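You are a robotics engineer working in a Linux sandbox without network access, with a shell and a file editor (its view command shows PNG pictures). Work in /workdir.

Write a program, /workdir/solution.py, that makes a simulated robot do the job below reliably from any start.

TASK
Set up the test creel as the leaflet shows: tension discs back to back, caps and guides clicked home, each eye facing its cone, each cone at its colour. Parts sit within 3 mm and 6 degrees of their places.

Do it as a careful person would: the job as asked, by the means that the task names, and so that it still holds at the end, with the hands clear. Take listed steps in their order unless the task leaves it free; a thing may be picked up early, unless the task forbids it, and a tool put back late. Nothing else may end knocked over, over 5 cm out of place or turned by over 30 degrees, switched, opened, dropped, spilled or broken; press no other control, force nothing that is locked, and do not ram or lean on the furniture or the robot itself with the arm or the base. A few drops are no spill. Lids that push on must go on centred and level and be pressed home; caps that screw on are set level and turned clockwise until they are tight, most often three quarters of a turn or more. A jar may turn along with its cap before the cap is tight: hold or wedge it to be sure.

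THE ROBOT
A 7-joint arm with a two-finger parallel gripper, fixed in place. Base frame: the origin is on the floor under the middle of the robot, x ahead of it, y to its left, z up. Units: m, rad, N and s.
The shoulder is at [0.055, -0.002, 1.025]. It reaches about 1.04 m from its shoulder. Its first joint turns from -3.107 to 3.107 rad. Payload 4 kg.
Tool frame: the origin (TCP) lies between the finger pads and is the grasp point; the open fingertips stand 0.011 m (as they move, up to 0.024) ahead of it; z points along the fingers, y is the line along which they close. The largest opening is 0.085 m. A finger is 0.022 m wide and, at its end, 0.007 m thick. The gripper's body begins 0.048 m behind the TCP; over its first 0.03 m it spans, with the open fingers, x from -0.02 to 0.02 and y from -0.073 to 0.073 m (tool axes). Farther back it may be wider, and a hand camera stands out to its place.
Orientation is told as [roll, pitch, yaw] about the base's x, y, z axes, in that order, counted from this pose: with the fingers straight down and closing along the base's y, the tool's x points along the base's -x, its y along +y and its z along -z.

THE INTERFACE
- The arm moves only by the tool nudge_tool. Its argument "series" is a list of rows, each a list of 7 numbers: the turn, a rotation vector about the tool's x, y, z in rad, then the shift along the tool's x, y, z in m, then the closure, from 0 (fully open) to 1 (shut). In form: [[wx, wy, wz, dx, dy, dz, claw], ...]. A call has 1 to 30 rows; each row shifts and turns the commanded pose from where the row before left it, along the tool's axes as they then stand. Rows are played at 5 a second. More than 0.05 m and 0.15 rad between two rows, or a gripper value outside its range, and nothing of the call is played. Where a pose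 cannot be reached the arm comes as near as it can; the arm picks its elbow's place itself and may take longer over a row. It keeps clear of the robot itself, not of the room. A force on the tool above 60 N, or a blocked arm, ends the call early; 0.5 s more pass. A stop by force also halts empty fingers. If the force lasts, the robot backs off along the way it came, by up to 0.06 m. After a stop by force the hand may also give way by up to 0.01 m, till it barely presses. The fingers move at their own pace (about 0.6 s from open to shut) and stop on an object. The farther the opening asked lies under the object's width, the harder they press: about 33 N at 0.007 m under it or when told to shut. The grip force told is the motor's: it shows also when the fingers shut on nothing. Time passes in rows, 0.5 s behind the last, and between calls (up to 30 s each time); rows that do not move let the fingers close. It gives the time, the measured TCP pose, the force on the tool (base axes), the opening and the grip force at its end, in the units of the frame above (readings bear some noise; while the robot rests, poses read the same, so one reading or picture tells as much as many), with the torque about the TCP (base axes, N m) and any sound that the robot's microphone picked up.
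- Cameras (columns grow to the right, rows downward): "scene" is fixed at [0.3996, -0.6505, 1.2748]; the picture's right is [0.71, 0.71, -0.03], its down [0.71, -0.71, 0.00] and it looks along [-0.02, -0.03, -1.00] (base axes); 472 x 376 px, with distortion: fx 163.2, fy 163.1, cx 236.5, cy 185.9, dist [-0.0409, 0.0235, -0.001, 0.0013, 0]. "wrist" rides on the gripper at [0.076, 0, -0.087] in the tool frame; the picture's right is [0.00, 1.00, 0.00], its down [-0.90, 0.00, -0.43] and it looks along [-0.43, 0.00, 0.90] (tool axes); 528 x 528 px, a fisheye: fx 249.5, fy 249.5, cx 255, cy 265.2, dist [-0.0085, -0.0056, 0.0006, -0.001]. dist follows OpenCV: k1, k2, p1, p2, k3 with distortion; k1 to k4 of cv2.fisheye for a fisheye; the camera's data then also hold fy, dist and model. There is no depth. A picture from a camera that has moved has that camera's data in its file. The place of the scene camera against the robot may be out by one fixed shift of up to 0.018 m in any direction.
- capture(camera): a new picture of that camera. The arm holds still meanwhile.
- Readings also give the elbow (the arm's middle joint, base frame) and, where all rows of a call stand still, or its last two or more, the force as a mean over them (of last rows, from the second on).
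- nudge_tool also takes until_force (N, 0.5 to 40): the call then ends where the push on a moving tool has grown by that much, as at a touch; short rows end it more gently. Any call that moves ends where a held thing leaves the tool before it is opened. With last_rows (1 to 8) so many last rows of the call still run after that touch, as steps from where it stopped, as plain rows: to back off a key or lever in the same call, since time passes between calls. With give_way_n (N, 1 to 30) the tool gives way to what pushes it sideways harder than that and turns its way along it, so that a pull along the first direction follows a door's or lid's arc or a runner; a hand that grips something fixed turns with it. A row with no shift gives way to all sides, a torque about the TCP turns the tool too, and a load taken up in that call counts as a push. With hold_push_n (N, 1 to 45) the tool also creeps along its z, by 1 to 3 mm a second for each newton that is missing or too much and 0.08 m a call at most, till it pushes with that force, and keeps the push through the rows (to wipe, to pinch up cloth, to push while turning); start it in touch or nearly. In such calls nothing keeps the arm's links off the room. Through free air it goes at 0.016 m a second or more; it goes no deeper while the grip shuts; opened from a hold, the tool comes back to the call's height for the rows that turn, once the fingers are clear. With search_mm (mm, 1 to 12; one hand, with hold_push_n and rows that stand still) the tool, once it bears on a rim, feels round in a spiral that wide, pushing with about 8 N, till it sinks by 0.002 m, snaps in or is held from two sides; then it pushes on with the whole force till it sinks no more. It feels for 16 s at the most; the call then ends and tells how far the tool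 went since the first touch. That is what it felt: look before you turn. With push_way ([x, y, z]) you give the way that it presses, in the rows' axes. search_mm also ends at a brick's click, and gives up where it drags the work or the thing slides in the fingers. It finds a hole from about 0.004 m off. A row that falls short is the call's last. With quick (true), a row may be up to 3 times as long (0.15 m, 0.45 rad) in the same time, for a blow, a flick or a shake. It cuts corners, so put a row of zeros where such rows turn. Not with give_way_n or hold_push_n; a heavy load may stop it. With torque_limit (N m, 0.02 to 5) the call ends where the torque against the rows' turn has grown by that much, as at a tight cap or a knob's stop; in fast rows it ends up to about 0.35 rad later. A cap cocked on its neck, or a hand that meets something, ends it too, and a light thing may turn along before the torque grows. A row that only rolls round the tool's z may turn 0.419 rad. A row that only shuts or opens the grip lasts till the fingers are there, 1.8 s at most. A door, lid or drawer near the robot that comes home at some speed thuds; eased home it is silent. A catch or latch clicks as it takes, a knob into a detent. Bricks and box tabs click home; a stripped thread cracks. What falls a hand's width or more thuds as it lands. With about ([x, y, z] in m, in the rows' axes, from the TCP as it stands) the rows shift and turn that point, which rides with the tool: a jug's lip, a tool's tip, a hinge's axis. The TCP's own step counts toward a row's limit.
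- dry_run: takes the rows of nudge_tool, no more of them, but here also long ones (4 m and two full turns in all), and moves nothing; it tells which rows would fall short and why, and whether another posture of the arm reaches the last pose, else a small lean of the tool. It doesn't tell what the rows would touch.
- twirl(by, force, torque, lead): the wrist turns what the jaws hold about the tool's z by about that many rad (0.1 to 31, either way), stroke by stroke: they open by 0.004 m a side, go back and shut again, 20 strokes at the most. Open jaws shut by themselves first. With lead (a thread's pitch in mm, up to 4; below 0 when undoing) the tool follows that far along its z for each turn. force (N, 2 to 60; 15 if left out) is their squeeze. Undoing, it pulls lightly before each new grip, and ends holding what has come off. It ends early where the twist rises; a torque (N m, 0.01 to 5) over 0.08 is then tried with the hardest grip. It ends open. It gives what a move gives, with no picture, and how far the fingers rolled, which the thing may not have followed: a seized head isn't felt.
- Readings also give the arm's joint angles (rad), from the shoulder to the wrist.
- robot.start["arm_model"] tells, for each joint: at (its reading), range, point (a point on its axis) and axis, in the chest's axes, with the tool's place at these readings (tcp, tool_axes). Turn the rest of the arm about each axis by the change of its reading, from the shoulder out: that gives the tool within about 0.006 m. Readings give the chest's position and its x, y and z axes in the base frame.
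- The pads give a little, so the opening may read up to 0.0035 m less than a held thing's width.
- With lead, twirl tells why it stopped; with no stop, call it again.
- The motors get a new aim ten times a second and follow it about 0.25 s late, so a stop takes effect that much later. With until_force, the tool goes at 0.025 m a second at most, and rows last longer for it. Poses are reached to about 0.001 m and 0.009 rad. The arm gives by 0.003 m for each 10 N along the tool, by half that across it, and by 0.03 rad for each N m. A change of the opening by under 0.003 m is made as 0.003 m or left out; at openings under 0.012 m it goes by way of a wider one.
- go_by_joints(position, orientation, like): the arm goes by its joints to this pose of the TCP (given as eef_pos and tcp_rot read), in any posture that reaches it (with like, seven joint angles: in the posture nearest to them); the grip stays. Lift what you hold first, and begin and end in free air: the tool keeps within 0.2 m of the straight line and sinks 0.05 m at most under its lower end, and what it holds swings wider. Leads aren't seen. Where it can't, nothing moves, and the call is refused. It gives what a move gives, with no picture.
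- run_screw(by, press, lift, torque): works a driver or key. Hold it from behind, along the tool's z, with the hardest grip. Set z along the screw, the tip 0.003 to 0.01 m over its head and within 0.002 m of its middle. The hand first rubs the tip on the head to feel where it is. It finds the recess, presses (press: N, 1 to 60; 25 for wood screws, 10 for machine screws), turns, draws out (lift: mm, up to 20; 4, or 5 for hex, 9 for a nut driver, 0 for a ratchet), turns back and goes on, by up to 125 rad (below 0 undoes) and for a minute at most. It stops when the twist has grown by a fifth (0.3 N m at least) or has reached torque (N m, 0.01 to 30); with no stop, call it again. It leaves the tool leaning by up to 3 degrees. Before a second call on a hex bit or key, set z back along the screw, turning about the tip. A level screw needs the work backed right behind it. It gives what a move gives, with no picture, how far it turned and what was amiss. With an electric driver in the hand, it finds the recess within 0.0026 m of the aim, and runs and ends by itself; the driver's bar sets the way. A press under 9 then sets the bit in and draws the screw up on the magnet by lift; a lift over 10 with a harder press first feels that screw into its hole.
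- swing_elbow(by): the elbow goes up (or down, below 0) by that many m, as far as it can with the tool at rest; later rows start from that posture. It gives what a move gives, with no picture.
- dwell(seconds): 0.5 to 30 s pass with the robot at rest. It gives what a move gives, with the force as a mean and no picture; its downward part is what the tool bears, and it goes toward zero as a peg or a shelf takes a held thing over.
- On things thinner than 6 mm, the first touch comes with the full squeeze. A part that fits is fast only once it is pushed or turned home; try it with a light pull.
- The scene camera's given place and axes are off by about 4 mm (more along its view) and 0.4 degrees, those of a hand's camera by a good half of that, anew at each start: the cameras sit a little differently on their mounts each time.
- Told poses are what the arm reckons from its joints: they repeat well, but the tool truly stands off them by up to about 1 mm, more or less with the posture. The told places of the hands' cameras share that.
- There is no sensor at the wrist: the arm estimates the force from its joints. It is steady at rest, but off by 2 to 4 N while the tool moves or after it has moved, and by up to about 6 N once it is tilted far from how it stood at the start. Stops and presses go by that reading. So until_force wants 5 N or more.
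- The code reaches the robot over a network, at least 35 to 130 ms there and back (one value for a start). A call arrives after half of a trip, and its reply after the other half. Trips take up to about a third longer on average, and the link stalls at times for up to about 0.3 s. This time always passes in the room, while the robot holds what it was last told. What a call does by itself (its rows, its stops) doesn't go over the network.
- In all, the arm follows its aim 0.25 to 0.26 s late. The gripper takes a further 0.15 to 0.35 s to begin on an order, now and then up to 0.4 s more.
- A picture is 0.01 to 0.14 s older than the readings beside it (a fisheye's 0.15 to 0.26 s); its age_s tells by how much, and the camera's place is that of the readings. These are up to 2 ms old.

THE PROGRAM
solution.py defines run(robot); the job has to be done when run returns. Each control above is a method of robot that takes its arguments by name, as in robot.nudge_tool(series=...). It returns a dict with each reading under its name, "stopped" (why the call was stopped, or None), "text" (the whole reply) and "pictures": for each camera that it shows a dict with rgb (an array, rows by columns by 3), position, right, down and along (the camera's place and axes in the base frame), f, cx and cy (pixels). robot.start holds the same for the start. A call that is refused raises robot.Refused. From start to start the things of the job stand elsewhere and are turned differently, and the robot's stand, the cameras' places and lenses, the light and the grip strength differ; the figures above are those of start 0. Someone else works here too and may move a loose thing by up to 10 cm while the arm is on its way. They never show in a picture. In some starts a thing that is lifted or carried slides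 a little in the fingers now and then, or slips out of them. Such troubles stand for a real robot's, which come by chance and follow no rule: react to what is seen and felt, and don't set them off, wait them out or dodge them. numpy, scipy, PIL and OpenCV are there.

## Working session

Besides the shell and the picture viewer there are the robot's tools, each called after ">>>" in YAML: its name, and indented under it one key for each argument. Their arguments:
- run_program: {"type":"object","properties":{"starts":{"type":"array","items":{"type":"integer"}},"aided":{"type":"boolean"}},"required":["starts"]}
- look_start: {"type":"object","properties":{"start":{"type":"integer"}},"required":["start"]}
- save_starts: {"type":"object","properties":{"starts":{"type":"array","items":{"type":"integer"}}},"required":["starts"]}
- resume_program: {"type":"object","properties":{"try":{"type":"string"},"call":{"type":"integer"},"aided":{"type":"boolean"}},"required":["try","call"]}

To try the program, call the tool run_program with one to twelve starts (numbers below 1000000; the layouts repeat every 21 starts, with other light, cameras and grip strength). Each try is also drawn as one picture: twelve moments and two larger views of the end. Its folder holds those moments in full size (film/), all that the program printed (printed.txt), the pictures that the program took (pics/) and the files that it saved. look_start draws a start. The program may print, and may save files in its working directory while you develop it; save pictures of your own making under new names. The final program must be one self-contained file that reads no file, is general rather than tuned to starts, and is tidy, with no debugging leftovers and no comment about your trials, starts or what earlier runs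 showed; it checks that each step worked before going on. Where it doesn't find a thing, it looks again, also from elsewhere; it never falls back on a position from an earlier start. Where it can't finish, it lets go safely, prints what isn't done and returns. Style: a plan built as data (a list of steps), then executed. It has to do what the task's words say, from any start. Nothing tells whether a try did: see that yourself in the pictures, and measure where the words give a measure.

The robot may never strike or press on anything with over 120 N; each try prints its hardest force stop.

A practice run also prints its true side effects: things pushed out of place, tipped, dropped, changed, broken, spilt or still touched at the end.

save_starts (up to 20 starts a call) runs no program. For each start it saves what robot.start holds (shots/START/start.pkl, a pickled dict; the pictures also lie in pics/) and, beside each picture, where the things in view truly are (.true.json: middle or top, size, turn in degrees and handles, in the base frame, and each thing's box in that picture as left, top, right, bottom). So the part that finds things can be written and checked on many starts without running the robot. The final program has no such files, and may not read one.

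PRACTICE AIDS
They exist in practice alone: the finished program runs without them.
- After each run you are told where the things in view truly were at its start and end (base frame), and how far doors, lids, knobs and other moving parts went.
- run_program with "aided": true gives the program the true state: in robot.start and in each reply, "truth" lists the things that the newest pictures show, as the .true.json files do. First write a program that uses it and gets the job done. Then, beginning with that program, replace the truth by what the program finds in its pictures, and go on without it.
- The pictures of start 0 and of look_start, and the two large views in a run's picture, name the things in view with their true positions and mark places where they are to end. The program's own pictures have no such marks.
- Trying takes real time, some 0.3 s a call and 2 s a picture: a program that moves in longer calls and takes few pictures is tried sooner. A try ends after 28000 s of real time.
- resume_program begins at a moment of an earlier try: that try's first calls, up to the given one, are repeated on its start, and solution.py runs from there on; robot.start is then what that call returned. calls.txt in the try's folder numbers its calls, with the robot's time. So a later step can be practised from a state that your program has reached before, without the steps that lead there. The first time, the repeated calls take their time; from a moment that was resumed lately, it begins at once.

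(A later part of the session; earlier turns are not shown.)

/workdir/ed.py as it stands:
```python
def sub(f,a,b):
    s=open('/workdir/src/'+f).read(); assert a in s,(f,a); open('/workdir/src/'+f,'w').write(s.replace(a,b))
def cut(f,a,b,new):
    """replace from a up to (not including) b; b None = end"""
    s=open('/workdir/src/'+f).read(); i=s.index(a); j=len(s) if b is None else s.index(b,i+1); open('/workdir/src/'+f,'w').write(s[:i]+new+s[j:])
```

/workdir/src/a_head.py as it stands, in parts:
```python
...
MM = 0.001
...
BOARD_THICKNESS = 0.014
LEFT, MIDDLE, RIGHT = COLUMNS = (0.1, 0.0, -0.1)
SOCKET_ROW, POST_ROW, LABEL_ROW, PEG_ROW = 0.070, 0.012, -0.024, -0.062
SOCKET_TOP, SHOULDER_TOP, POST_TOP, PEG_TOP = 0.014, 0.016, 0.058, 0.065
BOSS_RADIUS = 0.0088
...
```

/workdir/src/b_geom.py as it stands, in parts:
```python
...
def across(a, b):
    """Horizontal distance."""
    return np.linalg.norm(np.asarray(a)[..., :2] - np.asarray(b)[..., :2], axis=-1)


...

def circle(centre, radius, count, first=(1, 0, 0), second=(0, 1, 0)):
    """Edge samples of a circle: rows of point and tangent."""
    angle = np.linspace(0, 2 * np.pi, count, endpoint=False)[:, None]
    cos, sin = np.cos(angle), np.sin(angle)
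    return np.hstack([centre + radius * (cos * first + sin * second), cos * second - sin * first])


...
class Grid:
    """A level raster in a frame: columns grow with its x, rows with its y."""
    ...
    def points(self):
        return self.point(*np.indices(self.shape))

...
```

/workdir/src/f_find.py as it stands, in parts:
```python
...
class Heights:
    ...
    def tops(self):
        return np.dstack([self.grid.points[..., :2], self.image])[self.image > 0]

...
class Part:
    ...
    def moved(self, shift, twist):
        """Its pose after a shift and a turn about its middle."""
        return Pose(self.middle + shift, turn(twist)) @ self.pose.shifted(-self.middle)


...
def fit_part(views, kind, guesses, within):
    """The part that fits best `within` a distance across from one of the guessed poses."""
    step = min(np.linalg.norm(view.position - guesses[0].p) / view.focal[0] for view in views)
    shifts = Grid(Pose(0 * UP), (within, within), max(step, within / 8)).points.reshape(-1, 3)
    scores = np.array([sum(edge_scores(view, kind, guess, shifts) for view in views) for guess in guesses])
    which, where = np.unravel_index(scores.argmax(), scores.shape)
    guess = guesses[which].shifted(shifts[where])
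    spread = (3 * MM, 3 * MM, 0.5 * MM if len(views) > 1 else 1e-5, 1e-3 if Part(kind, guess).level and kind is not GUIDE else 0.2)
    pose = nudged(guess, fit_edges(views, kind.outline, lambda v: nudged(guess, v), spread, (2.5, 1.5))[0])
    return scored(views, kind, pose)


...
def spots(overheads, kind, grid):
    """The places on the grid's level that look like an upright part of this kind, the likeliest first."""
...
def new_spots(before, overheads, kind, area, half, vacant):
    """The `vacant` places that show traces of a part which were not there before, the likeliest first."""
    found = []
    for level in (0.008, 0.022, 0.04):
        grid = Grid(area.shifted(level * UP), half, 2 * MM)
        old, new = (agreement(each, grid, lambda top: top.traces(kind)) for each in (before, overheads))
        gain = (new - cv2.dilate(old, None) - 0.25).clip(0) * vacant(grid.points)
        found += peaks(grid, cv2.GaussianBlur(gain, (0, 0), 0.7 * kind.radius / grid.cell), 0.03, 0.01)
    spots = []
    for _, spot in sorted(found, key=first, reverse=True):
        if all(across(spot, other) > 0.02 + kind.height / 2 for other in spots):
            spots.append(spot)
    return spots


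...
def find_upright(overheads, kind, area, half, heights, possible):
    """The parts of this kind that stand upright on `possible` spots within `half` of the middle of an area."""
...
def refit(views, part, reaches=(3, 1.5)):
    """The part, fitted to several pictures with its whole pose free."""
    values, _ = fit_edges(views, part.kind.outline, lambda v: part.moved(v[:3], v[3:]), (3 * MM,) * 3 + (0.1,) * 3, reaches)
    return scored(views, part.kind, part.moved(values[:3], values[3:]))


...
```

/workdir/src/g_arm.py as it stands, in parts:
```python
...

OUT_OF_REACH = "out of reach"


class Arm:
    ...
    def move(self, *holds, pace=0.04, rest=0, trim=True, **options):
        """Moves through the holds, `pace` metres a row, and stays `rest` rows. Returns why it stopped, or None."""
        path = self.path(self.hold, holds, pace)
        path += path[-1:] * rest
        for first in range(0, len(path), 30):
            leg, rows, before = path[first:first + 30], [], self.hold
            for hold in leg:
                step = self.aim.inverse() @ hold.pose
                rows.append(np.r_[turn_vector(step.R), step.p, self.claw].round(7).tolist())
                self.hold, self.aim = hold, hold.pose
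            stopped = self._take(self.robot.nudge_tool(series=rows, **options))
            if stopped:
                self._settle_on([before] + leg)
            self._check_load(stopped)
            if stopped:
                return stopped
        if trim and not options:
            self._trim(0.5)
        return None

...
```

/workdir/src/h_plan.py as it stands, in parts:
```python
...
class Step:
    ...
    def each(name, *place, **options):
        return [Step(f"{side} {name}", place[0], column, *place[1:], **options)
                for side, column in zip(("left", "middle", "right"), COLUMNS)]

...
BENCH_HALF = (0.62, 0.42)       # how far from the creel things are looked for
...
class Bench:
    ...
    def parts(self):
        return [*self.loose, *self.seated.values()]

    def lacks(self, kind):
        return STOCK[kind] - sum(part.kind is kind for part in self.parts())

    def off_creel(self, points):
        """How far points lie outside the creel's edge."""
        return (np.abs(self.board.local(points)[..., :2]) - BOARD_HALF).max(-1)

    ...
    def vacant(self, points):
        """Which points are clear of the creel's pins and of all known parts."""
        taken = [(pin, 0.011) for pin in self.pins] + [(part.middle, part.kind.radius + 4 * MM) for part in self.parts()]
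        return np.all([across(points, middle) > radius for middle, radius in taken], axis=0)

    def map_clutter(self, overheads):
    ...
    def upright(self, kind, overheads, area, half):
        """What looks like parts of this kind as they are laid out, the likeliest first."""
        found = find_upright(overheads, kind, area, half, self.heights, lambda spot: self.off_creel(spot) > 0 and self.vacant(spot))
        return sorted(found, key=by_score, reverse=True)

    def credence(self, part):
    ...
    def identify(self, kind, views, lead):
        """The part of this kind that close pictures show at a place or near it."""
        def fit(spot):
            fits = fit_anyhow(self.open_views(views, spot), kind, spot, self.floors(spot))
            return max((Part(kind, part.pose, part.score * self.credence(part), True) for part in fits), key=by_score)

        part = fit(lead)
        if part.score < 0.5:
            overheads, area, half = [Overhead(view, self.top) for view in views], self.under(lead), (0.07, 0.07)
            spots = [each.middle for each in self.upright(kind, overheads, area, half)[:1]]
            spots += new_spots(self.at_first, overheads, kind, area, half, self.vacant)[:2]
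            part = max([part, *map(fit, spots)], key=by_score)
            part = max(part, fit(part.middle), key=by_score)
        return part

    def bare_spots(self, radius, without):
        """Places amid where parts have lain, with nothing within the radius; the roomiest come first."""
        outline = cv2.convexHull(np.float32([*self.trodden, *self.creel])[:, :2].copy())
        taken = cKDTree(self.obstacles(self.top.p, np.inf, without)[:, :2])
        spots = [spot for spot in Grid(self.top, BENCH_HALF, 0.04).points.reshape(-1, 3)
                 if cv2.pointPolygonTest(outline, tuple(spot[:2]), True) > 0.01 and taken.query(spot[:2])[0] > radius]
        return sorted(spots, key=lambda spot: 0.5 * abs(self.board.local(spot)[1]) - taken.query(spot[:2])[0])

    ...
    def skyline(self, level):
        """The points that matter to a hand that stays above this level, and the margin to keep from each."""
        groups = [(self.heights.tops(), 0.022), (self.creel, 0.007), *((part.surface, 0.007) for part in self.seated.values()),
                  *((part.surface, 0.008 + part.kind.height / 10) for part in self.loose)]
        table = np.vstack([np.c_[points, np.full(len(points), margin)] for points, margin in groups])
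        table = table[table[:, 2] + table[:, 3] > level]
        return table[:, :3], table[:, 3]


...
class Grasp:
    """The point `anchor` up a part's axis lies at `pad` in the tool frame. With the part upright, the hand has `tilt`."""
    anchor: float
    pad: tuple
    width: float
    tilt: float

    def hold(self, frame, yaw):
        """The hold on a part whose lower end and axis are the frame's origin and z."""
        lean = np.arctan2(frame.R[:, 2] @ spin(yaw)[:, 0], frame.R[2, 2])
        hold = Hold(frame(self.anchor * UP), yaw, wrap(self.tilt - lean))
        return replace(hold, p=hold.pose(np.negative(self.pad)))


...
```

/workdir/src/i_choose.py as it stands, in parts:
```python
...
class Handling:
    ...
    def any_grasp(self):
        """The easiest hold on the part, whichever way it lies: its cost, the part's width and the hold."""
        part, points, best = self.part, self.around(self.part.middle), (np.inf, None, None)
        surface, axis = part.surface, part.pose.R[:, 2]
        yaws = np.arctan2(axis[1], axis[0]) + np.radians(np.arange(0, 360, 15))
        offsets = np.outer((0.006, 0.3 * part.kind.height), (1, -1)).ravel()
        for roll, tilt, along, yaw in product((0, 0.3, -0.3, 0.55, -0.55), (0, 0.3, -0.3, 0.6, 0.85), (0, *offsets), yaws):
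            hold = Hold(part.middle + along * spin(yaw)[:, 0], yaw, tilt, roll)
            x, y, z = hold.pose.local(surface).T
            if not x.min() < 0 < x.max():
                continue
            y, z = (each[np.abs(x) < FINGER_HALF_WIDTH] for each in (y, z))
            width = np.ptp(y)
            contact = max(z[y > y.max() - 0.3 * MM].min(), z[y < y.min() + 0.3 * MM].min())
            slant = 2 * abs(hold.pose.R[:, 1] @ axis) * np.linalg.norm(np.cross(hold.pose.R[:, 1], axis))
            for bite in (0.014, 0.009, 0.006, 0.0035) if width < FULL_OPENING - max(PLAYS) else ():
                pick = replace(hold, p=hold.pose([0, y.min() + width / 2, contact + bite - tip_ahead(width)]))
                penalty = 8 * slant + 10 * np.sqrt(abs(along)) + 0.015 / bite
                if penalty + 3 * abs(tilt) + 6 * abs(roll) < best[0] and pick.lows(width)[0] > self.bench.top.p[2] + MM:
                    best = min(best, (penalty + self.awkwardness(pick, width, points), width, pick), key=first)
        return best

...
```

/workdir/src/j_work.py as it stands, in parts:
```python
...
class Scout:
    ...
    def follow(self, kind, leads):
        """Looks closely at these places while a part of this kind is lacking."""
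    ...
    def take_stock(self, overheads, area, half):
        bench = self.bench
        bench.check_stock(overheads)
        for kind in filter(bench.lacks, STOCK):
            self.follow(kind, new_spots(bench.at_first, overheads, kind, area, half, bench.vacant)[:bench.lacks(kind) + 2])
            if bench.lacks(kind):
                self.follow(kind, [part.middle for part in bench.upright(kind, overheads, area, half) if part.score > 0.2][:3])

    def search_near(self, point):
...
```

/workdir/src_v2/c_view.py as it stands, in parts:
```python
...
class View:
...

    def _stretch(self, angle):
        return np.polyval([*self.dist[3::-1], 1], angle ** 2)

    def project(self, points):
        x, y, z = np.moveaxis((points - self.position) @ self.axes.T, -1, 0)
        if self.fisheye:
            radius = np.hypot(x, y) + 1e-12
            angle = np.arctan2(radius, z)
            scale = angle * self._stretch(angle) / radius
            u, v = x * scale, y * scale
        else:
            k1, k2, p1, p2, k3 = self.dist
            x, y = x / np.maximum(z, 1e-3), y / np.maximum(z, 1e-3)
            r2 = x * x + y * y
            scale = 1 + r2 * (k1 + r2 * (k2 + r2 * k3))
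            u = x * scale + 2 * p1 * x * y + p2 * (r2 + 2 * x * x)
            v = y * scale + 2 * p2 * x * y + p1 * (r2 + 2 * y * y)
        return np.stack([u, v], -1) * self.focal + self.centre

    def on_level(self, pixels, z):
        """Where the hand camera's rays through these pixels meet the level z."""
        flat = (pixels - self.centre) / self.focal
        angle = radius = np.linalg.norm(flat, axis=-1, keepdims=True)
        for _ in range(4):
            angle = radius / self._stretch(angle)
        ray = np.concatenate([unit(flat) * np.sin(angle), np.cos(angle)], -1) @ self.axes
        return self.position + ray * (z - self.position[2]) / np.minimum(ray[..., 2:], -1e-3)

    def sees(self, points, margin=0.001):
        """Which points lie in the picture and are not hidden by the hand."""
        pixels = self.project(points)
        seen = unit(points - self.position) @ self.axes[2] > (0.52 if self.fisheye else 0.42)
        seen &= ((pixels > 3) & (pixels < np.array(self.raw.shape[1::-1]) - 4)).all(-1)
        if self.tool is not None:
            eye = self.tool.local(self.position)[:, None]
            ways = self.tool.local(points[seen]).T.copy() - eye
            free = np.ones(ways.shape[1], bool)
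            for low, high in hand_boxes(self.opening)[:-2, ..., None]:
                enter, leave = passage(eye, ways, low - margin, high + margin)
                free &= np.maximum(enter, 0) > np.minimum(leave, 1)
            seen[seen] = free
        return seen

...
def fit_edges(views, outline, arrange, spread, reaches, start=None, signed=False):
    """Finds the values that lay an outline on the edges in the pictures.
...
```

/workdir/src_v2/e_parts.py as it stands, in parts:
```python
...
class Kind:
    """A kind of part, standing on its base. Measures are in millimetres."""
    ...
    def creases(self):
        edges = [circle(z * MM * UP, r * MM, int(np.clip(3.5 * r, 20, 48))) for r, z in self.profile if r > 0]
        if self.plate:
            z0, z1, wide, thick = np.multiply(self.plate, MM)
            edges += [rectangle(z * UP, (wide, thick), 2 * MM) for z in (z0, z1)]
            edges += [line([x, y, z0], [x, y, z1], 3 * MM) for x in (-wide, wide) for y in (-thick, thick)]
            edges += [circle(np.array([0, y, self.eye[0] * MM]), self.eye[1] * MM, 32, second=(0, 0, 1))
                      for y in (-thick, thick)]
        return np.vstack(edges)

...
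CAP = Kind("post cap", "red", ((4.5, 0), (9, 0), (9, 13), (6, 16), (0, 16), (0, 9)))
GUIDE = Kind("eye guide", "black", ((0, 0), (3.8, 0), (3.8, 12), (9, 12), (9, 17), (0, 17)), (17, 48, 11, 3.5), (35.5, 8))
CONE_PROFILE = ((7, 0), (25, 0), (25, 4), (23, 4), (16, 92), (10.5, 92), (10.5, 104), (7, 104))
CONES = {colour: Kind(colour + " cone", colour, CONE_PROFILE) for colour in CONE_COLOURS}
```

```bash
cd /workdir && cp -r src src_bak_1430 && python - <<'EOF'
from ed import *
sub('a_head.py','LEFT, MIDDLE, RIGHT = COLUMNS = (0.1, 0.0, -0.1)','COLUMNS = (0.1, 0.0, -0.1)      # left, middle, right')
sub('a_head.py','SOCKET_TOP, SHOULDER_TOP, POST_TOP, PEG_TOP = 0.014, 0.016, 0.058, 0.065','SOCKET_TOP, POST_TOP, PEG_TOP = 0.014, 0.058, 0.065')
cut('c_view.py','    def on_level(','    def sees(','')
sub('c_view.py','''    def _stretch(self, angle):
        return np.polyval([*self.dist[3::-1], 1], angle ** 2)

''','')
sub('c_view.py','scale = angle * self._stretch(angle) / radius','scale = angle * np.polyval([*self.dist[3::-1], 1], angle ** 2) / radius')
sub('b_geom.py','def circle(centre, radius, count, first=(1, 0, 0), second=(0, 1, 0)):','def circle(centre, radius, count, u=(1, 0, 0), v=(0, 1, 0)):')
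sub('b_geom.py','"""Edge samples of a circle: rows of point and tangent."""','"""Edge samples of a circle in the plane of u and v: rows of point and tangent."""')
sub('b_geom.py','(cos * first + sin * second), cos * second - sin * first]','(cos * u + sin * v), cos * v - sin * u]')
sub('e_parts.py','32, second=(0, 0, 1))','32, v=(0, 0, 1))')
sub('e_parts.py','''GUIDE = Kind("eye guide", "black", ((0, 0), (3.8, 0), (3.8, 12), (9, 12), (9, 17), (0, 17)), (17, 48, 11, 3.5), (35.5, 8))''',
'''GUIDE = Kind("eye guide", "black", ((0, 0), (3.8, 0), (3.8, 12), (9, 12), (9, 17), (0, 17)),
             plate=(17, 48, 11, 3.5), eye=(35.5, 8))''')
sub('f_find.py','''    spread = (3 * MM, 3 * MM, 0.5 * MM if len(views) > 1 else 1e-5, 1e-3 if Part(kind, guess).level and kind is not GUIDE else 0.2)
''','''    shows_yaw = kind is GUIDE or not Part(kind, guess).level
    spread = (3 * MM, 3 * MM, 0.5 * MM if len(views) > 1 else 1e-5, 0.2 if shows_yaw else 1e-3)
''')
sub('f_find.py','''    values, _ = fit_edges(views, part.kind.outline, lambda v: part.moved(v[:3], v[3:]), (3 * MM,) * 3 + (0.1,) * 3, reaches)
''','''    spread = (3 * MM,) * 3 + (0.1,) * 3
    values, _ = fit_edges(views, part.kind.outline, lambda v: part.moved(v[:3], v[3:]), spread, reaches)
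''')
sub('f_find.py','''    spots = []
    for _, spot in sorted(found, key=first, reverse=True):
        if all(across(spot, other) > 0.02 + kind.height / 2 for other in spots):
            spots.append(spot)
    return spots
''','''    distinct = []
    for _, spot in sorted(found, key=first, reverse=True):
        if all(across(spot, other) > 0.02 + kind.height / 2 for other in distinct):
            distinct.append(spot)
    return distinct
''')
sub('h_plan.py','''        taken = [(pin, 0.011) for pin in self.pins] + [(part.middle, part.kind.radius + 4 * MM) for part in self.parts()]
''','''        taken = [(pin, 0.011) for pin in self.pins]
        taken += [(part.middle, part.kind.radius + 4 * MM) for part in self.parts()]
''')
sub('h_plan.py','''        found = find_upright(overheads, kind, area, half, self.heights, lambda spot: self.off_creel(spot) > 0 and self.vacant(spot))
''','''        found = find_upright(overheads, kind, area, half, self.heights,
                             lambda spot: self.off_creel(spot) > 0 and self.vacant(spot))
''')
sub('h_plan.py','''        groups = [(self.heights.tops(), 0.022), (self.creel, 0.007), *((part.surface, 0.007) for part in self.seated.values()),
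''','''        groups = [(self.heights.tops(), 0.022), (self.creel, 0.007),
                  *((part.surface, 0.007) for part in self.seated.values()),
''')
sub('h_plan.py','''    """The point `anchor` up a part's axis lies at `pad` in the tool frame. With the part upright, the hand has `tilt`."""
    anchor: float
    pad: tuple
    width: float
    tilt: float
''','''    """How a part sits in the hand."""
    anchor: float               # the point this far up the part's axis
    pad: tuple                  # lies here in the tool frame
    width: float
    tilt: float                 # of the hand, with the part upright
''')
sub('h_plan.py','''            spots = [each.middle for each in self.upright(kind, overheads, area, half)[:1]]
            spots += new_spots(self.at_first, overheads, kind, area, half, self.vacant)[:2]
            part = max([part, *map(fit, spots)], key=by_score)
''','''            leads = [each.middle for each in self.upright(kind, overheads, area, half)[:1]]
            leads += new_spots(self.at_first, overheads, kind, area, half, self.vacant)[:2]
            part = max([part, *map(fit, leads)], key=by_score)
''')
sub('h_plan.py','''        spots = [spot for spot in Grid(self.top, BENCH_HALF, 0.04).points.reshape(-1, 3)
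                 if cv2.pointPolygonTest(outline, tuple(spot[:2]), True) > 0.01 and taken.query(spot[:2])[0] > radius]
        return sorted(spots, key''','''        bare = [spot for spot in Grid(self.top, BENCH_HALF, 0.04).points.reshape(-1, 3)
                if cv2.pointPolygonTest(outline, tuple(spot[:2]), True) > 0.01 and taken.query(spot[:2])[0] > radius]
        return sorted(bare, key''')
sub('i_choose.py','''        offsets = np.outer((0.006, 0.3 * part.kind.height), (1, -1)).ravel()
        for roll, tilt, along, yaw in product((0, 0.3, -0.3, 0.55, -0.55), (0, 0.3, -0.3, 0.6, 0.85), (0, *offsets), yaws):
''','''        rolls, tilts = (0, 0.3, -0.3, 0.55, -0.55), (0, 0.3, -0.3, 0.6, 0.85)
        offsets = 0, *np.outer((0.006, 0.3 * part.kind.height), (1, -1)).ravel()
        for roll, tilt, along, yaw in product(rolls, tilts, offsets, yaws):
''')
sub('j_work.py','''            self.follow(kind, new_spots(bench.at_first, overheads, kind, area, half, bench.vacant)[:bench.lacks(kind) + 2])
            if bench.lacks(kind):
                self.follow(kind, [part.middle for part in bench.upright(kind, overheads, area, half) if part.score > 0.2][:3])
''','''            leads = new_spots(bench.at_first, overheads, kind, area, half, bench.vacant)
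            self.follow(kind, leads[:bench.lacks(kind) + 2])
            if bench.lacks(kind):
                leads = [part.middle for part in bench.upright(kind, overheads, area, half) if part.score > 0.2]
                self.follow(kind, leads[:3])
''')
EOF
./final.sh; python lint.py | grep -v '^unread'; python -c "import solution"; cat dev_drop.py; cat dev_rec.py; grep -rn "on_level\|_stretch" *.py | grep -v '^lib\|^solution' | head
```

```text
unused ['__matmul__', '__call__']
1991 lines

# ---- practice only: let go of parts on the way, to rehearse the recovery
_D=dict(armed=False,rng=None)
def _wrap_drop(robot):
    _D['rng']=rng=np.random.default_rng(int(robot.start['pictures']['wrist']['rgb'][::7,::7].sum()))
    class W:
        start=robot.start; Refused=robot.Refused
        def __getattr__(s,n): return getattr(robot,n)
        def nudge_tool(s,series,**kw):
            if _D['armed'] and series[0][6]==1 and len(series)==3 and not kw and len(_L[-1][1].get('series',[]))==1 and rng.random()<.45:
                _D['armed']=False; w=_L[-1][2]['width']; c=float(1-(w+.006)/.085); tot=np.sum(series,0)[:6]; u=rng.uniform(.1,_D['far'])
                robot.nudge_tool(series=[[0.]*6+[c]]); robot.nudge_tool(series=[(tot*u).tolist()+[c]]); robot.nudge_tool(series=[[0.]*6+[1.]]); note('SLIDE',u*20)
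                return robot.nudge_tool(series=[(tot*(1-u)/3).tolist()+[1.]]*3)
            if _D['armed'] and series[0][6]==1 and len(series)>9 and not kw:
                _D['armed']=False
                k=int(rng.integers(3,len(series)+2)); rows=[list(r) for r in series[:k+1]]+[[0.]*6+[1.]]*(k>=len(series))
                c=float(1-([r for _,_,r in _L if 'width' in r][-1]['width']+.02)/.085); rows[-1]=rows[-1][:6]+[c]
                robot.nudge_tool(series=rows[:30]) if len(rows)<=30 else robot.nudge_tool(series=rows[:29]+[rows[29][:6]+[c]])
                robot.nudge_tool(series=[[0.]*6+[c]]*2)
                r=dict(robot.nudge_tool(series=[[0.]*6+[1.]])); note('DROP',k,len(series),r['width'])
                r['stopped']='the held thing left the tool'; return r
            return robot.nudge_tool(series=series,**kw)
    return W()
def run(robot):
    scout = Scout(Arm(_wrap_drop(robot)))
    plan = make_plan(scout.survey())
    fitter = Fitter(scout)
    for step in plan:
        _D['armed']=_D['rng'].random()<DROP.get(step.kind.name.split()[-1],0)
        _D['far']=min(1,step.kind.height/.027)
        try:
            fitter.carry_out(step)
        except Trouble as trouble:
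            print('FAILED', step.name, trouble); note('FAILED')
            STOCK[step.kind]=sum(p.kind is step.kind for p in scout.bench.parts())
    fitter.review(); fitter.withdraw()
_print=print
def print(*a):
    if a[0] in('FAILED','real','REFUSED'): _print(*a)
DROP=dict(disc=.5,weight=.6,cap=.7,guide=.9,cone=.8)
ATTEMPTS=7

import pickle as _pk, time as _tm
_N=[]; _K=[]; _L=[]
def _fmt(a):
    if isinstance(a,(np.ndarray,list,tuple)): return '['+' '.join(_fmt(x) if not isinstance(a,np.ndarray) else '%.1f'%x for x in a)+']'
    return '%.2f'%a if isinstance(a,(float,np.floating)) else str(a)
def note(*a): _N.append('%d '%(len(_L)-1)+' '.join(map(_fmt,a)))
def _plain(x):
    if isinstance(x,Pose): return (x.p,x.R)
    if isinstance(x,Part): return (x.kind.name,x.pose.p,x.pose.R,x.score)
    if isinstance(x,list): return [_plain(y) for y in x]
    return x
def keep(tag,**k): _K.append((tag,len(_L)-1,{a:_plain(b) for a,b in k.items()}))
class _Rec:
    def __init__(s,robot):
        s._r=robot; s.start=robot.start; s.Refused=robot.Refused; s.log=_L; _L.append(('start',{},s._strip(robot.start)))
    def _strip(s,r):
        r=dict(r); r['pictures']={k:{a:b for a,b in v.items() if a!='rgb'} for k,v in r.get('pictures',{}).items()}; return r
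    def __getattr__(s,n):
        def f(**kw):
            try: r=getattr(s._r,n)(**kw)
            except s.Refused as e:
                s.log.append((n,kw,{'refused':str(e)})); print('REFUSED',n,e); raise
            s.log.append((n,kw,s._strip(r)))
            if r.get('heard') and r['heard']!='snap': note('HEARD',r['heard'])
            return r
        return f
_run=run
def run(robot):
    rec=_Rec(robot); t=_tm.time()
    try: _run(rec)
    finally:
        _pk.dump(rec.log,open('log.pkl','wb')); _pk.dump(_K,open('keep.pkl','wb')); open('notes.txt','w').write('\n'.join(_N)+'\n'); print('real',round(_tm.time()-t),'cpu',round(_tm.process_time()))
dev_survey_old.py:224:    def _stretch(self, angle):
dev_survey_old.py:232:            scale = angle * self._stretch(angle) / radius
dev_survey_old.py:243:    def on_level(self, pixels, z):
dev_survey_old.py:248:            angle = radius / self._stretch(angle)
```

```bash
cd /workdir && python - <<'EOF'
from ed import *
sub('g_arm.py','for first in range(0, len(path), 30):','for index in range(0, len(path), MOST_ROWS):')
sub('g_arm.py','path[first:first + 30]','path[index:index + MOST_ROWS]')
sub('g_arm.py','OUT_OF_REACH = "out of reach"\n','OUT_OF_REACH = "out of reach"\nMOST_ROWS = 30                  # in one call\n')
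EOF
./build.sh dev_drop.py dev_rec.py; python -c "import solution"
```

```text
(no output)
```

>>> run_program:
  starts: [23,24,25,26]
  aided: true

```text
start 23: the program ran to its end; ended at 1672 s after 972 calls; force stops 0; side effects: none; picture: runs/020_start23/film.png
truly, at the start (base frame, m): tension disc middle [0.566, -0.052, 0.744], turned -115.0 degrees; tension disc middle [0.741, -0.172, 0.744], turned -103.0 degrees; tension weight middle [0.458, -0.067, 0.748], turned -157.0 degrees; pink sample cone middle [0.248, -0.695, 0.792], turned 80.0 degrees; tension disc middle [0.534, -0.111, 0.744], turned -134.0 degrees; tension disc middle [0.613, -0.156, 0.744], turned -122.0 degrees; tension weight middle [0.516, -0.028, 0.748], turned -3.0 degrees; teal sample cone middle [0.263, -0.835, 0.792], turned 146.0 degrees; tension disc middle [0.471, -0.139, 0.744], turned -100.0 degrees; tension disc middle [0.425, -0.21, 0.744], turned 60.0 degrees; tension weight middle [0.367, -0.169, 0.748], turned 119.0 degrees; yellow sample cone middle [0.277, -0.596, 0.792], turned 130.0 degrees; post cap middle [0.178, -0.391, 0.748], turned 153.0 degrees; eye guide middle [0.208, -0.568, 0.774], turned -154.0 degrees; post cap middle [0.112, -0.415, 0.748], turned 105.0 degrees; eye guide middle [0.155, -0.594, 0.774], turned -154.0 degrees
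truly, at the end (base frame, m): tension disc middle [0.468, -0.327, 0.767], turned -137.0 degrees; tension disc middle [0.327, -0.469, 0.776], turned -139.0 degrees; tension weight middle [0.327, -0.47, 0.781], turned 157.0 degrees; pink sample cone middle [0.522, -0.38, 0.806], turned 95.0 degrees; tension disc middle [0.399, -0.398, 0.767], turned -151.0 degrees; tension disc middle [0.469, -0.328, 0.776], turned -144.0 degrees; tension weight middle [0.399, -0.398, 0.781], turned -46.0 degrees; teal sample cone middle [0.451, -0.45, 0.806], turned 173.0 degrees; tension disc middle [0.399, -0.398, 0.776], turned 122.0 degrees; tension weight middle [0.469, -0.327, 0.781], turned 106.0 degrees; yellow sample cone middle [0.38, -0.522, 0.806], turned 142.0 degrees; post cap middle [0.469, -0.327, 0.811], turned -173.0 degrees; eye guide middle [0.286, -0.428, 0.78], turned -132.0 degrees; post cap middle [0.633, -0.152, 0.75], turned 175.0 degrees; eye guide middle [0.428, -0.286, 0.78], turned -136.0 degrees; post cap middle [0.398, -0.398, 0.811], turned 49.0 degrees
FAILED right cap the right cap could not be fitted
real 1497 cpu 312

start 24: the program ran to its end; ended at 1189 s after 689 calls; force stops 0; side effects: none; picture: runs/020_start24/film.png
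truly, at the start (base frame, m): tension disc middle [0.696, 0.028, 0.744], turned -158.0 degrees; tension disc middle [0.752, -0.164, 0.744], turned -99.0 degrees; tension weight middle [0.713, -0.273, 0.748], turned 168.0 degrees; pink sample cone middle [0.421, -0.574, 0.792], turned -114.0 degrees; tension disc middle [0.743, -0.02, 0.744], turned -159.0 degrees; tension disc middle [0.629, -0.086, 0.744], turned -147.0 degrees; tension weight middle [0.778, -0.26, 0.748], turned -138.0 degrees; teal sample cone middle [0.357, -0.729, 0.792], turned 89.0 degrees; tension disc middle [0.526, -0.096, 0.744], turned -145.0 degrees; tension disc middle [0.658, -0.202, 0.744], turned -2.0 degrees; tension weight middle [0.39, -0.188, 0.748], turned 47.0 degrees; yellow sample cone middle [0.521, -0.483, 0.792], turned 164.0 degrees; post cap middle [0.335, -0.218, 0.748], turned -142.0 degrees; eye guide middle [0.265, -0.386, 0.774], turned -122.0 degrees; post cap middle [0.23, -0.32, 0.748], turned -71.0 degrees; eye guide middle [0.233, -0.437, 0.774], turned -122.0 degrees
truly, at the end (base frame, m): tension disc middle [0.505, -0.292, 0.767], turned 166.0 degrees; tension disc middle [0.504, -0.292, 0.776], turned -119.0 degrees; tension weight middle [0.505, -0.293, 0.781], turned 155.0 degrees; pink sample cone middle [0.627, -0.273, 0.806], turned -62.0 degrees; tension disc middle [0.575, -0.222, 0.767], turned 126.0 degrees; tension disc middle [0.575, -0.221, 0.776], turned -152.0 degrees; tension weight middle [0.433, -0.364, 0.781], turned -117.0 degrees; teal sample cone middle [0.557, -0.345, 0.806], turned 103.0 degrees; tension disc middle [0.433, -0.363, 0.776], turned -88.0 degrees; tension weight middle [0.575, -0.222, 0.781], turned 101.0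 degrees; yellow sample cone middle [0.486, -0.415, 0.806], turned 171.0 degrees; post cap middle [0.575, -0.222, 0.812], turned -122.0 degrees; eye guide middle [0.534, -0.18, 0.78], turned -135.0 degrees; post cap middle [0.504, -0.292, 0.811], turned -37.0 degrees; eye guide middle [0.392, -0.322, 0.78], turned -135.0 degrees; post cap middle [0.433, -0.363, 0.811], turned 80.0 degrees
real 964 cpu 121

start 25: the program ran to its end; ended at 2339 s after 1278 calls; force stops 0; side effects: none; picture: runs/020_start25/film.png
truly, at the start (base frame, m): tension disc middle [0.676, 0.036, 0.744], turned -157.0 degrees; tension disc middle [0.815, -0.102, 0.744], turned -27.0 degrees; tension weight middle [0.671, -0.294, 0.748], turned -130.0 degrees; pink sample cone middle [0.461, -0.682, 0.792], turned -105.0 degrees; tension disc middle [0.662, -0.038, 0.744], turned -162.0 degrees; tension disc middle [0.737, -0.215, 0.744], turned 83.0 degrees; tension weight middle [0.634, -0.244, 0.748], turned 156.0 degrees; teal sample cone middle [0.305, -0.692, 0.792], turned -27.0 degrees; tension disc middle [0.701, -0.13, 0.744], turned -170.0 degrees; tension disc middle [0.56, -0.105, 0.744], turned 134.0 degrees; tension weight middle [0.589, -0.031, 0.748], turned 75.0 degrees; yellow sample cone middle [0.407, -0.589, 0.792], turned 90.0 degrees; post cap middle [0.299, -0.441, 0.748], turned 169.0 degrees; eye guide middle [0.306, -0.526, 0.774], turned -136.0 degrees; post cap middle [0.218, -0.397, 0.748], turned -23.0 degrees; eye guide middle [0.262, -0.568, 0.774], turned -136.0 degrees
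truly, at the end (base frame, m): tension disc middle [0.818, -0.103, 0.744], turned -27.0 degrees; tension weight middle [0.434, -0.434, 0.781], turned 100.0 degrees; pink sample cone middle [0.627, -0.345, 0.806], turned -95.0 degrees; tension disc middle [0.575, -0.292, 0.767], turned 162.0 degrees; tension disc middle [0.505, -0.362, 0.774], turned 53.0 degrees; tension weight middle [0.504, -0.363, 0.78], turned 69.0 degrees; teal sample cone middle [0.557, -0.416, 0.806], turned -19.0 degrees; tension disc middle [0.434, -0.433, 0.776], turned -107.0 degrees; tension disc middle [0.574, -0.292, 0.776], turned 58.0 degrees; tension weight middle [0.575, -0.291, 0.781], turned 45.0 degrees; yellow sample cone middle [0.485, -0.486, 0.806], turned -175.0 degrees; post cap middle [0.504, -0.363, 0.812], turned -161.0 degrees; eye guide middle [0.534, -0.251, 0.78], turned -136.0 degrees; post cap middle [0.575, -0.292, 0.811], turned 8.0 degrees; eye guide middle [0.463, -0.322, 0.78], turned -135.0 degrees; post cap middle [0.433, -0.433, 0.811], turned -49.0 degrees
FAILED middle lower disc the middle lower disc could not be fitted
real 2262 cpu 555

start 26: the program ran to its end; ended at 1069 s after 623 calls; force stops 0; side effects: none; picture: runs/020_start26/film.png
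truly, at the start (base frame, m): tension disc middle [0.698, -0.17, 0.744], turned -102.0 degrees; tension disc middle [0.727, -0.079, 0.744], turned 90.0 degrees; tension weight middle [0.569, -0.058, 0.748], turned 159.0 degrees; pink sample cone middle [0.289, -0.66, 0.792], turned -146.0 degrees; tension disc middle [0.529, -0.09, 0.744], turned -149.0 degrees; tension disc middle [0.649, -0.067, 0.744], turned 166.0 degrees; tension weight middle [0.601, -0.014, 0.748], turned -157.0 degrees; teal sample cone middle [0.493, -0.79, 0.792], turned 41.0 degrees; tension disc middle [0.572, -0.138, 0.744], turned -161.0 degrees; tension disc middle [0.616, -0.203, 0.744], turned 153.0 degrees; tension weight middle [0.71, -0.294, 0.748], turned 52.0 degrees; yellow sample cone middle [0.468, -0.689, 0.792], turned 140.0 degrees; post cap middle [0.294, -0.353, 0.748], turned 174.0 degrees; eye guide middle [0.325, -0.523, 0.774], turned -135.0 degrees; post cap middle [0.344, -0.598, 0.748], turned -157.0 degrees; eye guide middle [0.283, -0.566, 0.774], turned -135.0 degrees
truly, at the end (base frame, m): tension disc middle [0.576, -0.292, 0.767], turned -129.0 degrees; tension disc middle [0.575, -0.292, 0.776], turned 59.0 degrees; tension weight middle [0.575, -0.292, 0.781], turned 137.0 degrees; pink sample cone middle [0.627, -0.345, 0.806], turned -77.0 degrees; tension disc middle [0.504, -0.363, 0.776], turned 143.0 degrees; tension weight middle [0.505, -0.363, 0.781], turned -170.0 degrees; teal sample cone middle [0.557, -0.415, 0.806], turned 79.0 degrees; tension disc middle [0.504, -0.363, 0.767], turned 175.0 degrees; tension disc middle [0.434, -0.434, 0.776], turned 77.0 degrees; tension weight middle [0.433, -0.433, 0.781], turned 60.0 degrees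; yellow sample cone middle [0.486, -0.486, 0.806], turned 151.0 degrees; post cap middle [0.504, -0.363, 0.811], turned -168.0 degrees; eye guide middle [0.534, -0.251, 0.78], turned -136.0 degrees; post cap middle [0.433, -0.433, 0.811], turned -122.0 degrees; eye guide middle [0.392, -0.392, 0.78], turned -135.0 degrees; post cap middle [0.575, -0.292, 0.811], turned -64.0 degrees
real 855 cpu 139
```

```bash
cd /workdir; cat sm.py; python sm.py runs/020_start23 | cut -c1-220
```

```text
"""compact story of each step with trouble"""
import pickle,glob,sys,re,numpy as np
def things(r):
    t=r.get('truth',[]); return t['things'] if isinstance(t,dict) else t
SH={'slipped':'slip','slid in':'slid','no longer':'NOTTHERE','met something':'MET','did not close':'NOGRIP','not to be seen':'UNSEEN','did not stay':'NOSTAY','get there':'NOREACH','go on':'NOGO','can be taken':'NONE','click':'NOCLICK','face its':'YAW'}
only=[a[2:] for a in sys.argv[1:] if a.startswith('k=')]
for f in sorted(sum([glob.glob(a+'/log.pkl') for a in sys.argv[1:]],[])):
    f=f[:-8]; log=pickle.load(open(f+'/log.pkl','rb')); K=pickle.load(open(f+'/keep.pkl','rb')); p,R=K[0][2]['board']; print('#',f); cur=[]; bad=False
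    def flush():
        if bad and (not only or any(o in cur[0] for o in only)): print(re.sub(r'( \d+NOREACH)( \d+NOREACH)+',r'\1..',' '.join(cur)))
    for l in open(f+'/notes.txt'):
        w=l.replace('[',' ').replace(']',' ').split()
        if len(w)<2 or not w[0].isdigit(): continue
        i=int(w[0])
        if w[1]=='board' and w[-1]!='18': print('only',w[-1])
        if w[1]=='==': flush(); cur=[' '.join(w[2:])+':']; bad=False
        if w[1]=='DROP': cur.append('D')
        if w[1]=='TROUBLE': bad=True; cur.append(w[0]+next((v for k,v in SH.items() if k in l),l[8:70]))
        if w[1]=='inspect':
            bad=True; m=np.array(w[-5:-2],float)/1e3; T=[t for j in range(i-9,i+1) for t in things(log[j][2]) if w[3] in t['name']]; t=min(T,key=lambda t:np.linalg.norm(t['centre']-m),default=None); b=(m-p)@R*1e3
            cur.append('%d(%d,%d,%d %s° %s|%s)'%(i,*b,w[-2],w[-1][1:],'e%.0f %s°'%(np.linalg.norm(t['centre']-m)*1e3,t.get('tilt')) if t else '?'))
        if w[1]=='choice' and (bad or float(w[3])>8): bad=True; cur.append('%s%.0f[%.1f/%.1f]'%('S' if w[2]=='True' else 'M',float(w[3]),float(w[5]),float(w[6])))
        if w[1]=='SEARCH': bad=True; cur.append('feel%.0f'%np.hypot(float(w[2]),float(w[3])))
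        if w[1]=='STRAIGHTEN': cur.append('Z'+'!'*(w[2]=='True'))
        if w[1]=='SLIDE': bad=True; cur.append('SL%.0f'%float(w[2]))
        if w[1]=='slide' and (abs(float(w[2]))>1 or cur[-1][:2]=='SL'): bad=True; cur.append('sl%.0f(%s/%s)'%(float(w[2]),w[3][1:],w[4][1:]))
        if w[1]=='gone': cur.append('gone-'+w[3])
        if w[1]=='seated' and bad: cur.append('seat%s%s'%(w[6][1:],'*'*(w[7]!='1')))
        if w[1]=='FAILED': cur.append('FAILED')
    flush()
# runs/020_start23
left lower disc: sl-2(.35/.10) seat.34
left upper disc: sl-2(.30/.02) seat.29
right lower disc: 108NOTTHERE 130(231,81,-10 180° .64|e0 180°) S0[-0.0/-0.0] D 143slip 165(-74,33,4 180° .58|e2 180°) S7[-0.0/-0.0] seat.34
middle upper disc: D 192slip 214(31,41,4 0° .51|e1 0°) S5[-0.0/-0.0] seat.32
left weight: SL13 256slip 278(342,190,-5 18° .00|e3 0°) 289(276,203,-5 0° .00|e1 0°) 300(-86,-22,10 94° .30|e311 0°) 311(135,194,-5 0° .71|e1 0°) S0[-0.0/-0.0] sl-2(.44/.14) seat.44
middle weight: D 337slip seat.53*
right weight: sl-2(.53/.09) seat.38
left cap: D 378slip 400(126,39,7 180° .82|e1 180°) M22[-0.7/0.8] Z 425(389,-51,-4 90° .73|e1 90°) S0[-0.0/-0.0] seat.65
middle cap: D 458slip seat.00* 491(10,38,9 136° .80|e1 134°) M24[0.0/0.0] 514(339,139,-4 136° .81|e1 134°) S7[1.0/-0.5] seat.79* seat.69
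right cap: M12[0.0/0.0] 573(339,20,-4 136° .82|e1 134°) M12[0.0/0.0] 597(340,19,-4 136° .82|e1 134°) M12[0.0/0.0] 622(340,19,-4 136° .82|e1 134°) M12[0.0/0.0] 647(338,19,-4 136° .82|e1 134°) M12[0.0/0.0] 670(338,19,-4 13
left guide: SL4 sl5(.51/.58) feel2 seat.64
middle guide: SL19 sl19(.09/.56) 754slid 780(-157,-27,5 117° .21|e111 0°) 791(-108,61,15 51° .15|e151 0°) 802(-182,279,-1 67° .13|e265 0°) 813(-368,65,20 0° .66|e120 0°) S0[-0.0/-0.0] seat.63
right guide: D 841slip seat.60* seat.62
yellow cone: D 876slip seat.64*
pink cone: SL14 sl13(.20/.54) 916slid 942(-316,-91,38 0° .57|e2 0°) S1[0.2/0.2] seat.63
```

```bash
cd /workdir; python sm.py runs/020_start23 k="right cap"; python sm.py runs/020_start2[456] | cut -c1-900
```

```text
# runs/020_start23
right cap: M12[0.0/0.0] 573(339,20,-4 136° .82|e1 134°) M12[0.0/0.0] 597(340,19,-4 136° .82|e1 134°) M12[0.0/0.0] 622(340,19,-4 136° .82|e1 134°) M12[0.0/0.0] 647(338,19,-4 136° .82|e1 134°) M12[0.0/0.0] 670(338,19,-4 136° .82|e1 134°) M12[0.0/0.0] 693(339,19,-4 136° .82|e1 134°) M12[0.0/0.0] 718(340,20,-4 136° .83|e1 134°) FAILED
# runs/020_start24
left lower disc: D 73slip 95(141,-4,3 180° .57|e2 180°) S6[-0.2/-0.2] seat.27
left upper disc: SL4 sl3(.35/.25) seat.34
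right lower disc: SL3 sl1(.34/.10) seat.38
right upper disc: feel2 seat.24
left weight: D 210slip seat.00* 243(75,59,8 0° .71|e1 0°) S7[-0.0/-0.0] seat.44
middle weight: SL3 sl3(.39/.11) seat.43
left cap: D 307slip seat.77* seat.70
right cap: D 353slip 375(-172,17,-5 0° .80|e184 0°) S2[-0.0/-0.0] seat.71 seat.63
left guide: D 413slip 435(49,120,-2 107° .57|e2 108°) S0[-0.0/-0.0] seat.70
middle guide: SL4 sl4(.55/.52) feel0 seat.73
right guide: M17[0.0/0.0] SL12 sl12(.09/.52) 487slid 513(49,120,-2 107° .57|e2 109°) M17[0.0/0.0] 538(299,59,-6 98° .61|e1 99°) S11[-0.6/1.1] Z! feel1 Z seat.67* 570YAW S1[-0.0/-0.0] seat.62
yellow cone: D 598slip seat.63*
teal cone: SL20 sl19(.36/.75) 619slid 645(-412,-192,37 0° .40|e1 0°) S3[0.4/0.4] seat.37
# runs/020_start25
left lower disc: 64NOTTHERE 86(419,112,-10 180° .66|?) S0[-0.0/-0.0] SL5 96slip 118(463,63,0 94° .56|?) S0[-0.0/-0.0] seat.33
left upper disc: D 147slip seat.35*
middle lower disc: D 171slip seat.01* 204(-154,14,12 108° .33|?) S10[-0.1/1.2] 206NOTTHERE 228(79,21,18 103° .13|?) 239(91,86,12 60° .45|?) M33[0.0/0.0] 241NOTTHERE 263(273,177,2 86° .05|?) 274(55,315,3 89° .34|?) S8[-0.5/1.1] 276NOTTHERE 298(31,104,3 90° .33|?) M7[0.3/0.3] 300NOTTHERE 322(303,37,-10 180° .60|?) S0[-0.0/-0.0] feel10 seat.07 seat.00* 348UNSEEN seat.01* 381(-20,32,3 0° .43|e1 0°) M36[0.0/0.0] 383NOTTHERE FAILED
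right lower disc: M14[0.6/0.6] 385NOTTHERE Z 409(-20,32,3 0° .41|e1 0°) M36[0.0/0.0] 432(259,59,-10 0° .61|e1 0°) M25[-0.8/1.2] Z 457(308,59,2 90° .31|e1 90°) M4[0.0/0.0] 480(260,60,2 90° .38|e1 90°) S8[-0.4/1.2] Z seat.34*
middle upper disc: feel3 sl-2(.47/.03) 538(299,19,-10 0° .62|e1 0°) 538NOGO S0[-0.0/-0.0] seat.22
right upper disc: SL4 563slip 585(112,-27,16 86° .41|e42 180°) M8[0.0/0.0] 587NOTTHERE 609(23,33,3 0° .43|e1 0°) S10[0.5/0.5] sl-2(.24/.11) seat.38
right weight: SL8 sl8(.04/.76) 666slid 692(-14,17,12 57° .00|e19 0°) 703(91,16,8 92° .00|e20 0°) 714(166,-58,-5 0° .78|e1 0°) M9[0.0/0.0] 737(380,139,-5 0° .75|e1 0°) S3[0.2/0.2] sl-2(.41/.22) seat.45
middle cap: SL11 781slip 803(-202,100,-6 0° .82|e2 0°) S0[-0.0/-0.0] seat.71 seat.70
right cap: D 839slip 861(-213,69,-6 0° .83|e228 0°) S0[-0.0/-0.0] seat.67
middle guide: SL20 sl20(.10/.70) 908slid 934(-115,68,33 0° .11|e203 0°) 945(-158,-71,7 74° .25|e192 0°) 956(-117,-59,33 0° .12|e222 0°) 967(-315,37,20 0° .68|e2 0°) S2[-0.0/-0.0] seat.64
right guide: SL7 sl7(.15/.56) 995slid 1021(-157,-74,6 73° .22|e214 0°) 1032(-157,37,0 55° .13|e162 0°) 1043(-244,240,-4 70° .20|e299 0°) 1054(-375,39,19 0° .69|e376 0°) S0[-0.0/-0.0] seat.64
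yellow cone: D 1084slip 1106(-229,-68,5 96° .62|e2 96°) M13[0.0/0.0] sl-2(.55/.15) 1130(380,140,5 95° .62|e2 96°) S7[-0.6/1.1] Z seat.63*
teal cone: D 1171slip 1197(-329,-87,37 0° .41|e1 0°) S1[0.2/0.2] seat.35
pink cone: SL11 sl11(.43/.60) 1221slid 1247(-256,-181,38 0° .60|e2 0°) S3[0.4/0.4] seat.55
# runs/020_start26
left lower disc: D 75slip 97(299,166,0 65° .06|e51 0°) 108(124,-12,4 180° .55|e2 180°) S7[-0.1/-0.1] seat.34
middle lower disc: SL5 sl5(.33/.41) seat.29
middle weight: SL7 sl6(.30/.56) 228slid 254(314,189,-5 0° .76|e1 0°) S2[-0.0/-0.0] seat.50
right weight: sl-2(.50/.14) seat.57
middle cap: SL6 sl7(.00/.56) 316slid 342(-270,-25,-6 82° .00|e19 0°) 353(-142,167,-5 0° .81|e2 0°) S0[-0.0/-0.0] seat.70
left guide: D 406slip seat.69* seat.65
middle guide: D 441slip seat.64* seat.72
right guide: D 476slip 502(-133,69,24 0° .66|e1 0°) S0[-0.0/-0.0] seat.65
teal cone: D 550slip Z 578(-190,-4,38 0° .40|e1 0°) S0[-0.0/-0.0] seat.32
```

```bash
cd /workdir && grep -n "" runs/020_start25/notes.txt | awk -F: '{print $2":"$3}' | awk '$1>=160 && $1<=385' | cut -c1-170; ls runs/020_start25/pics | sed -n '1,3p'; cat t16.py | head -30
```

```text
160 seen [730.9 5.3 744.5] 0.66 [0.1 -0.2 -0.0] 0.57 :
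165 grip 33.60 28.20 [-0.1 0.7 0.3]:
167 slide 0.00 0.36 -0.03:
170 DROP 31 30 0.00:
171 TROUBLE the part slipped out of the fingers:
182 seated [-0.5 0.4 9.5] -0.00 0.01 5 t 313.20:
204 inspect tension disc [332.6 -501.8 762.7] [394.8 -470.3 767.2] 108 0.33:
204 choice True 9.89 tilt -0.08 1.17 twist 1.73 -0.18 w 34.00 early 12.48:
206 seen [394.8 -470.3 767.2] 0.33 [-3.7 -4.4 0.0] 0.00 :
206 TROUBLE the tension disc no longer lies as it did:
228 inspect tension disc [554.5 -321.7 780.7] [554.8 -299.1 773.1] 103 0.13:
239 inspect tension disc [519.2 -340.1 748.7] [517.3 -245.5 767.4] 60 0.45:
239 choice False 32.59 tilt 0 0 twist -0.30 1.31 w 33.93 early 0.00:
241 seen [517.3 -245.5 767.4] 0.45 [-4.5 -4.5 -0.0] 0.64 :
241 TROUBLE the tension disc no longer lies as it did:
263 inspect tension disc [579.4 -55.9 780.7] [581.6 -51.8 756.8] 86 0.05:
274 inspect tension disc [363.1 -136.7 748.7] [329.3 -108.7 758.3] 89 0.34:
274 choice True 8.22 tilt -0.48 1.10 twist -1.73 0.00 w 34.00 early 17.49:
276 seen [329.3 -108.7 758.3] 0.34 [0.9 -4.8 0.0] 0.00 :
276 TROUBLE the tension disc no longer lies as it did:
298 inspect tension disc [458.1 -274.1 762.7] [462.2 -275.2 758.3] 90 0.33:
298 choice False 6.57 tilt 0.30 0.30 twist 0.77 1.31 w 34.00 early 0.00:
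300 seen [796.6 2.1 754.0] 0.56 [-2.7 4.0 0.0] 0.12 :
300 TROUBLE the tension disc no longer lies as it did:
322 inspect tension disc [747.2 -177.6 780.7] [701.8 -129.5 744.4] 180 0.60:
322 choice True 0.04 tilt -0.00 -0.00 twist 0.00 0.00 w 34.00 early 0.00:
324 seen [701.8 -129.5 744.4] 0.60 [-0.1 0.0 -0.0] 0.65 :
327 grip 33.90 29.10 [0.2 -0.3 0.1]:
329 slide 0.00 0.60 0.09:
332 thread 0.47 8.82 [-1.0 0.6 0.3]:
333 SEARCH [-8.6 4.9 38.1]:
334 down 37.72 [-0.4 1.5 1.4]:
337 seated [-0.5 0.1 9.0] -0.00 0.07 1 t 641.90:
348 seated [1.1 -0.6 8.9] -0.00 0.00 5 t 654.00:
348 TROUBLE the part is not to be seen on its seat:
359 seated [-0.7 1.9 8.9] -0.00 0.01 5 t 666.30:
381 inspect tension disc [472.7 -364.1 748.7] [475.7 -362.8 758.7] 0 0.43:
381 choice False 36.23 tilt 0 0 twist 0.19 0.78 w 34.00 early 0.00:
383 seen [475.7 -362.8 758.7] 0.43 [0.5 0.2 -0.0] 0.19 :
383 TROUBLE the tension disc no longer lies as it did:
383 FAILED:
383 == right lower disc:
383 choice False 13.51 tilt 0.60 0.60 twist -0.19 -1.86 w 34.00 early 0.00:
385 seen [462.2 -275.2 758.3] 0.33 [4.9 3.8 0.0] 0.34 :
385 TROUBLE the tension disc no longer lies as it did:
000_scene.json
000_scene.png
000_wrist.json
import pickle,sys,numpy as np
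np.set_printoptions(precision=3,suppress=True,linewidth=200)
f=sys.argv[1]; a,b=int(sys.argv[2]),int(sys.argv[3])
log=pickle.load(open(f+'/log.pkl','rb'))
for i in range(a,b):
    n,kw,r=log[i]
    if 'eef_pos' in r: print(i,n,len(kw.get('series',[])),np.array(r['eef_pos']),np.array(r['tcp_rot']),np.array(r['joint angles']),r['stopped'],'|',r['text'][:int(sys.argv[4])].replace('\n',' ') if len(sys.argv)>4 else '')
    else: print(i,n,r.get('refused',''))
```

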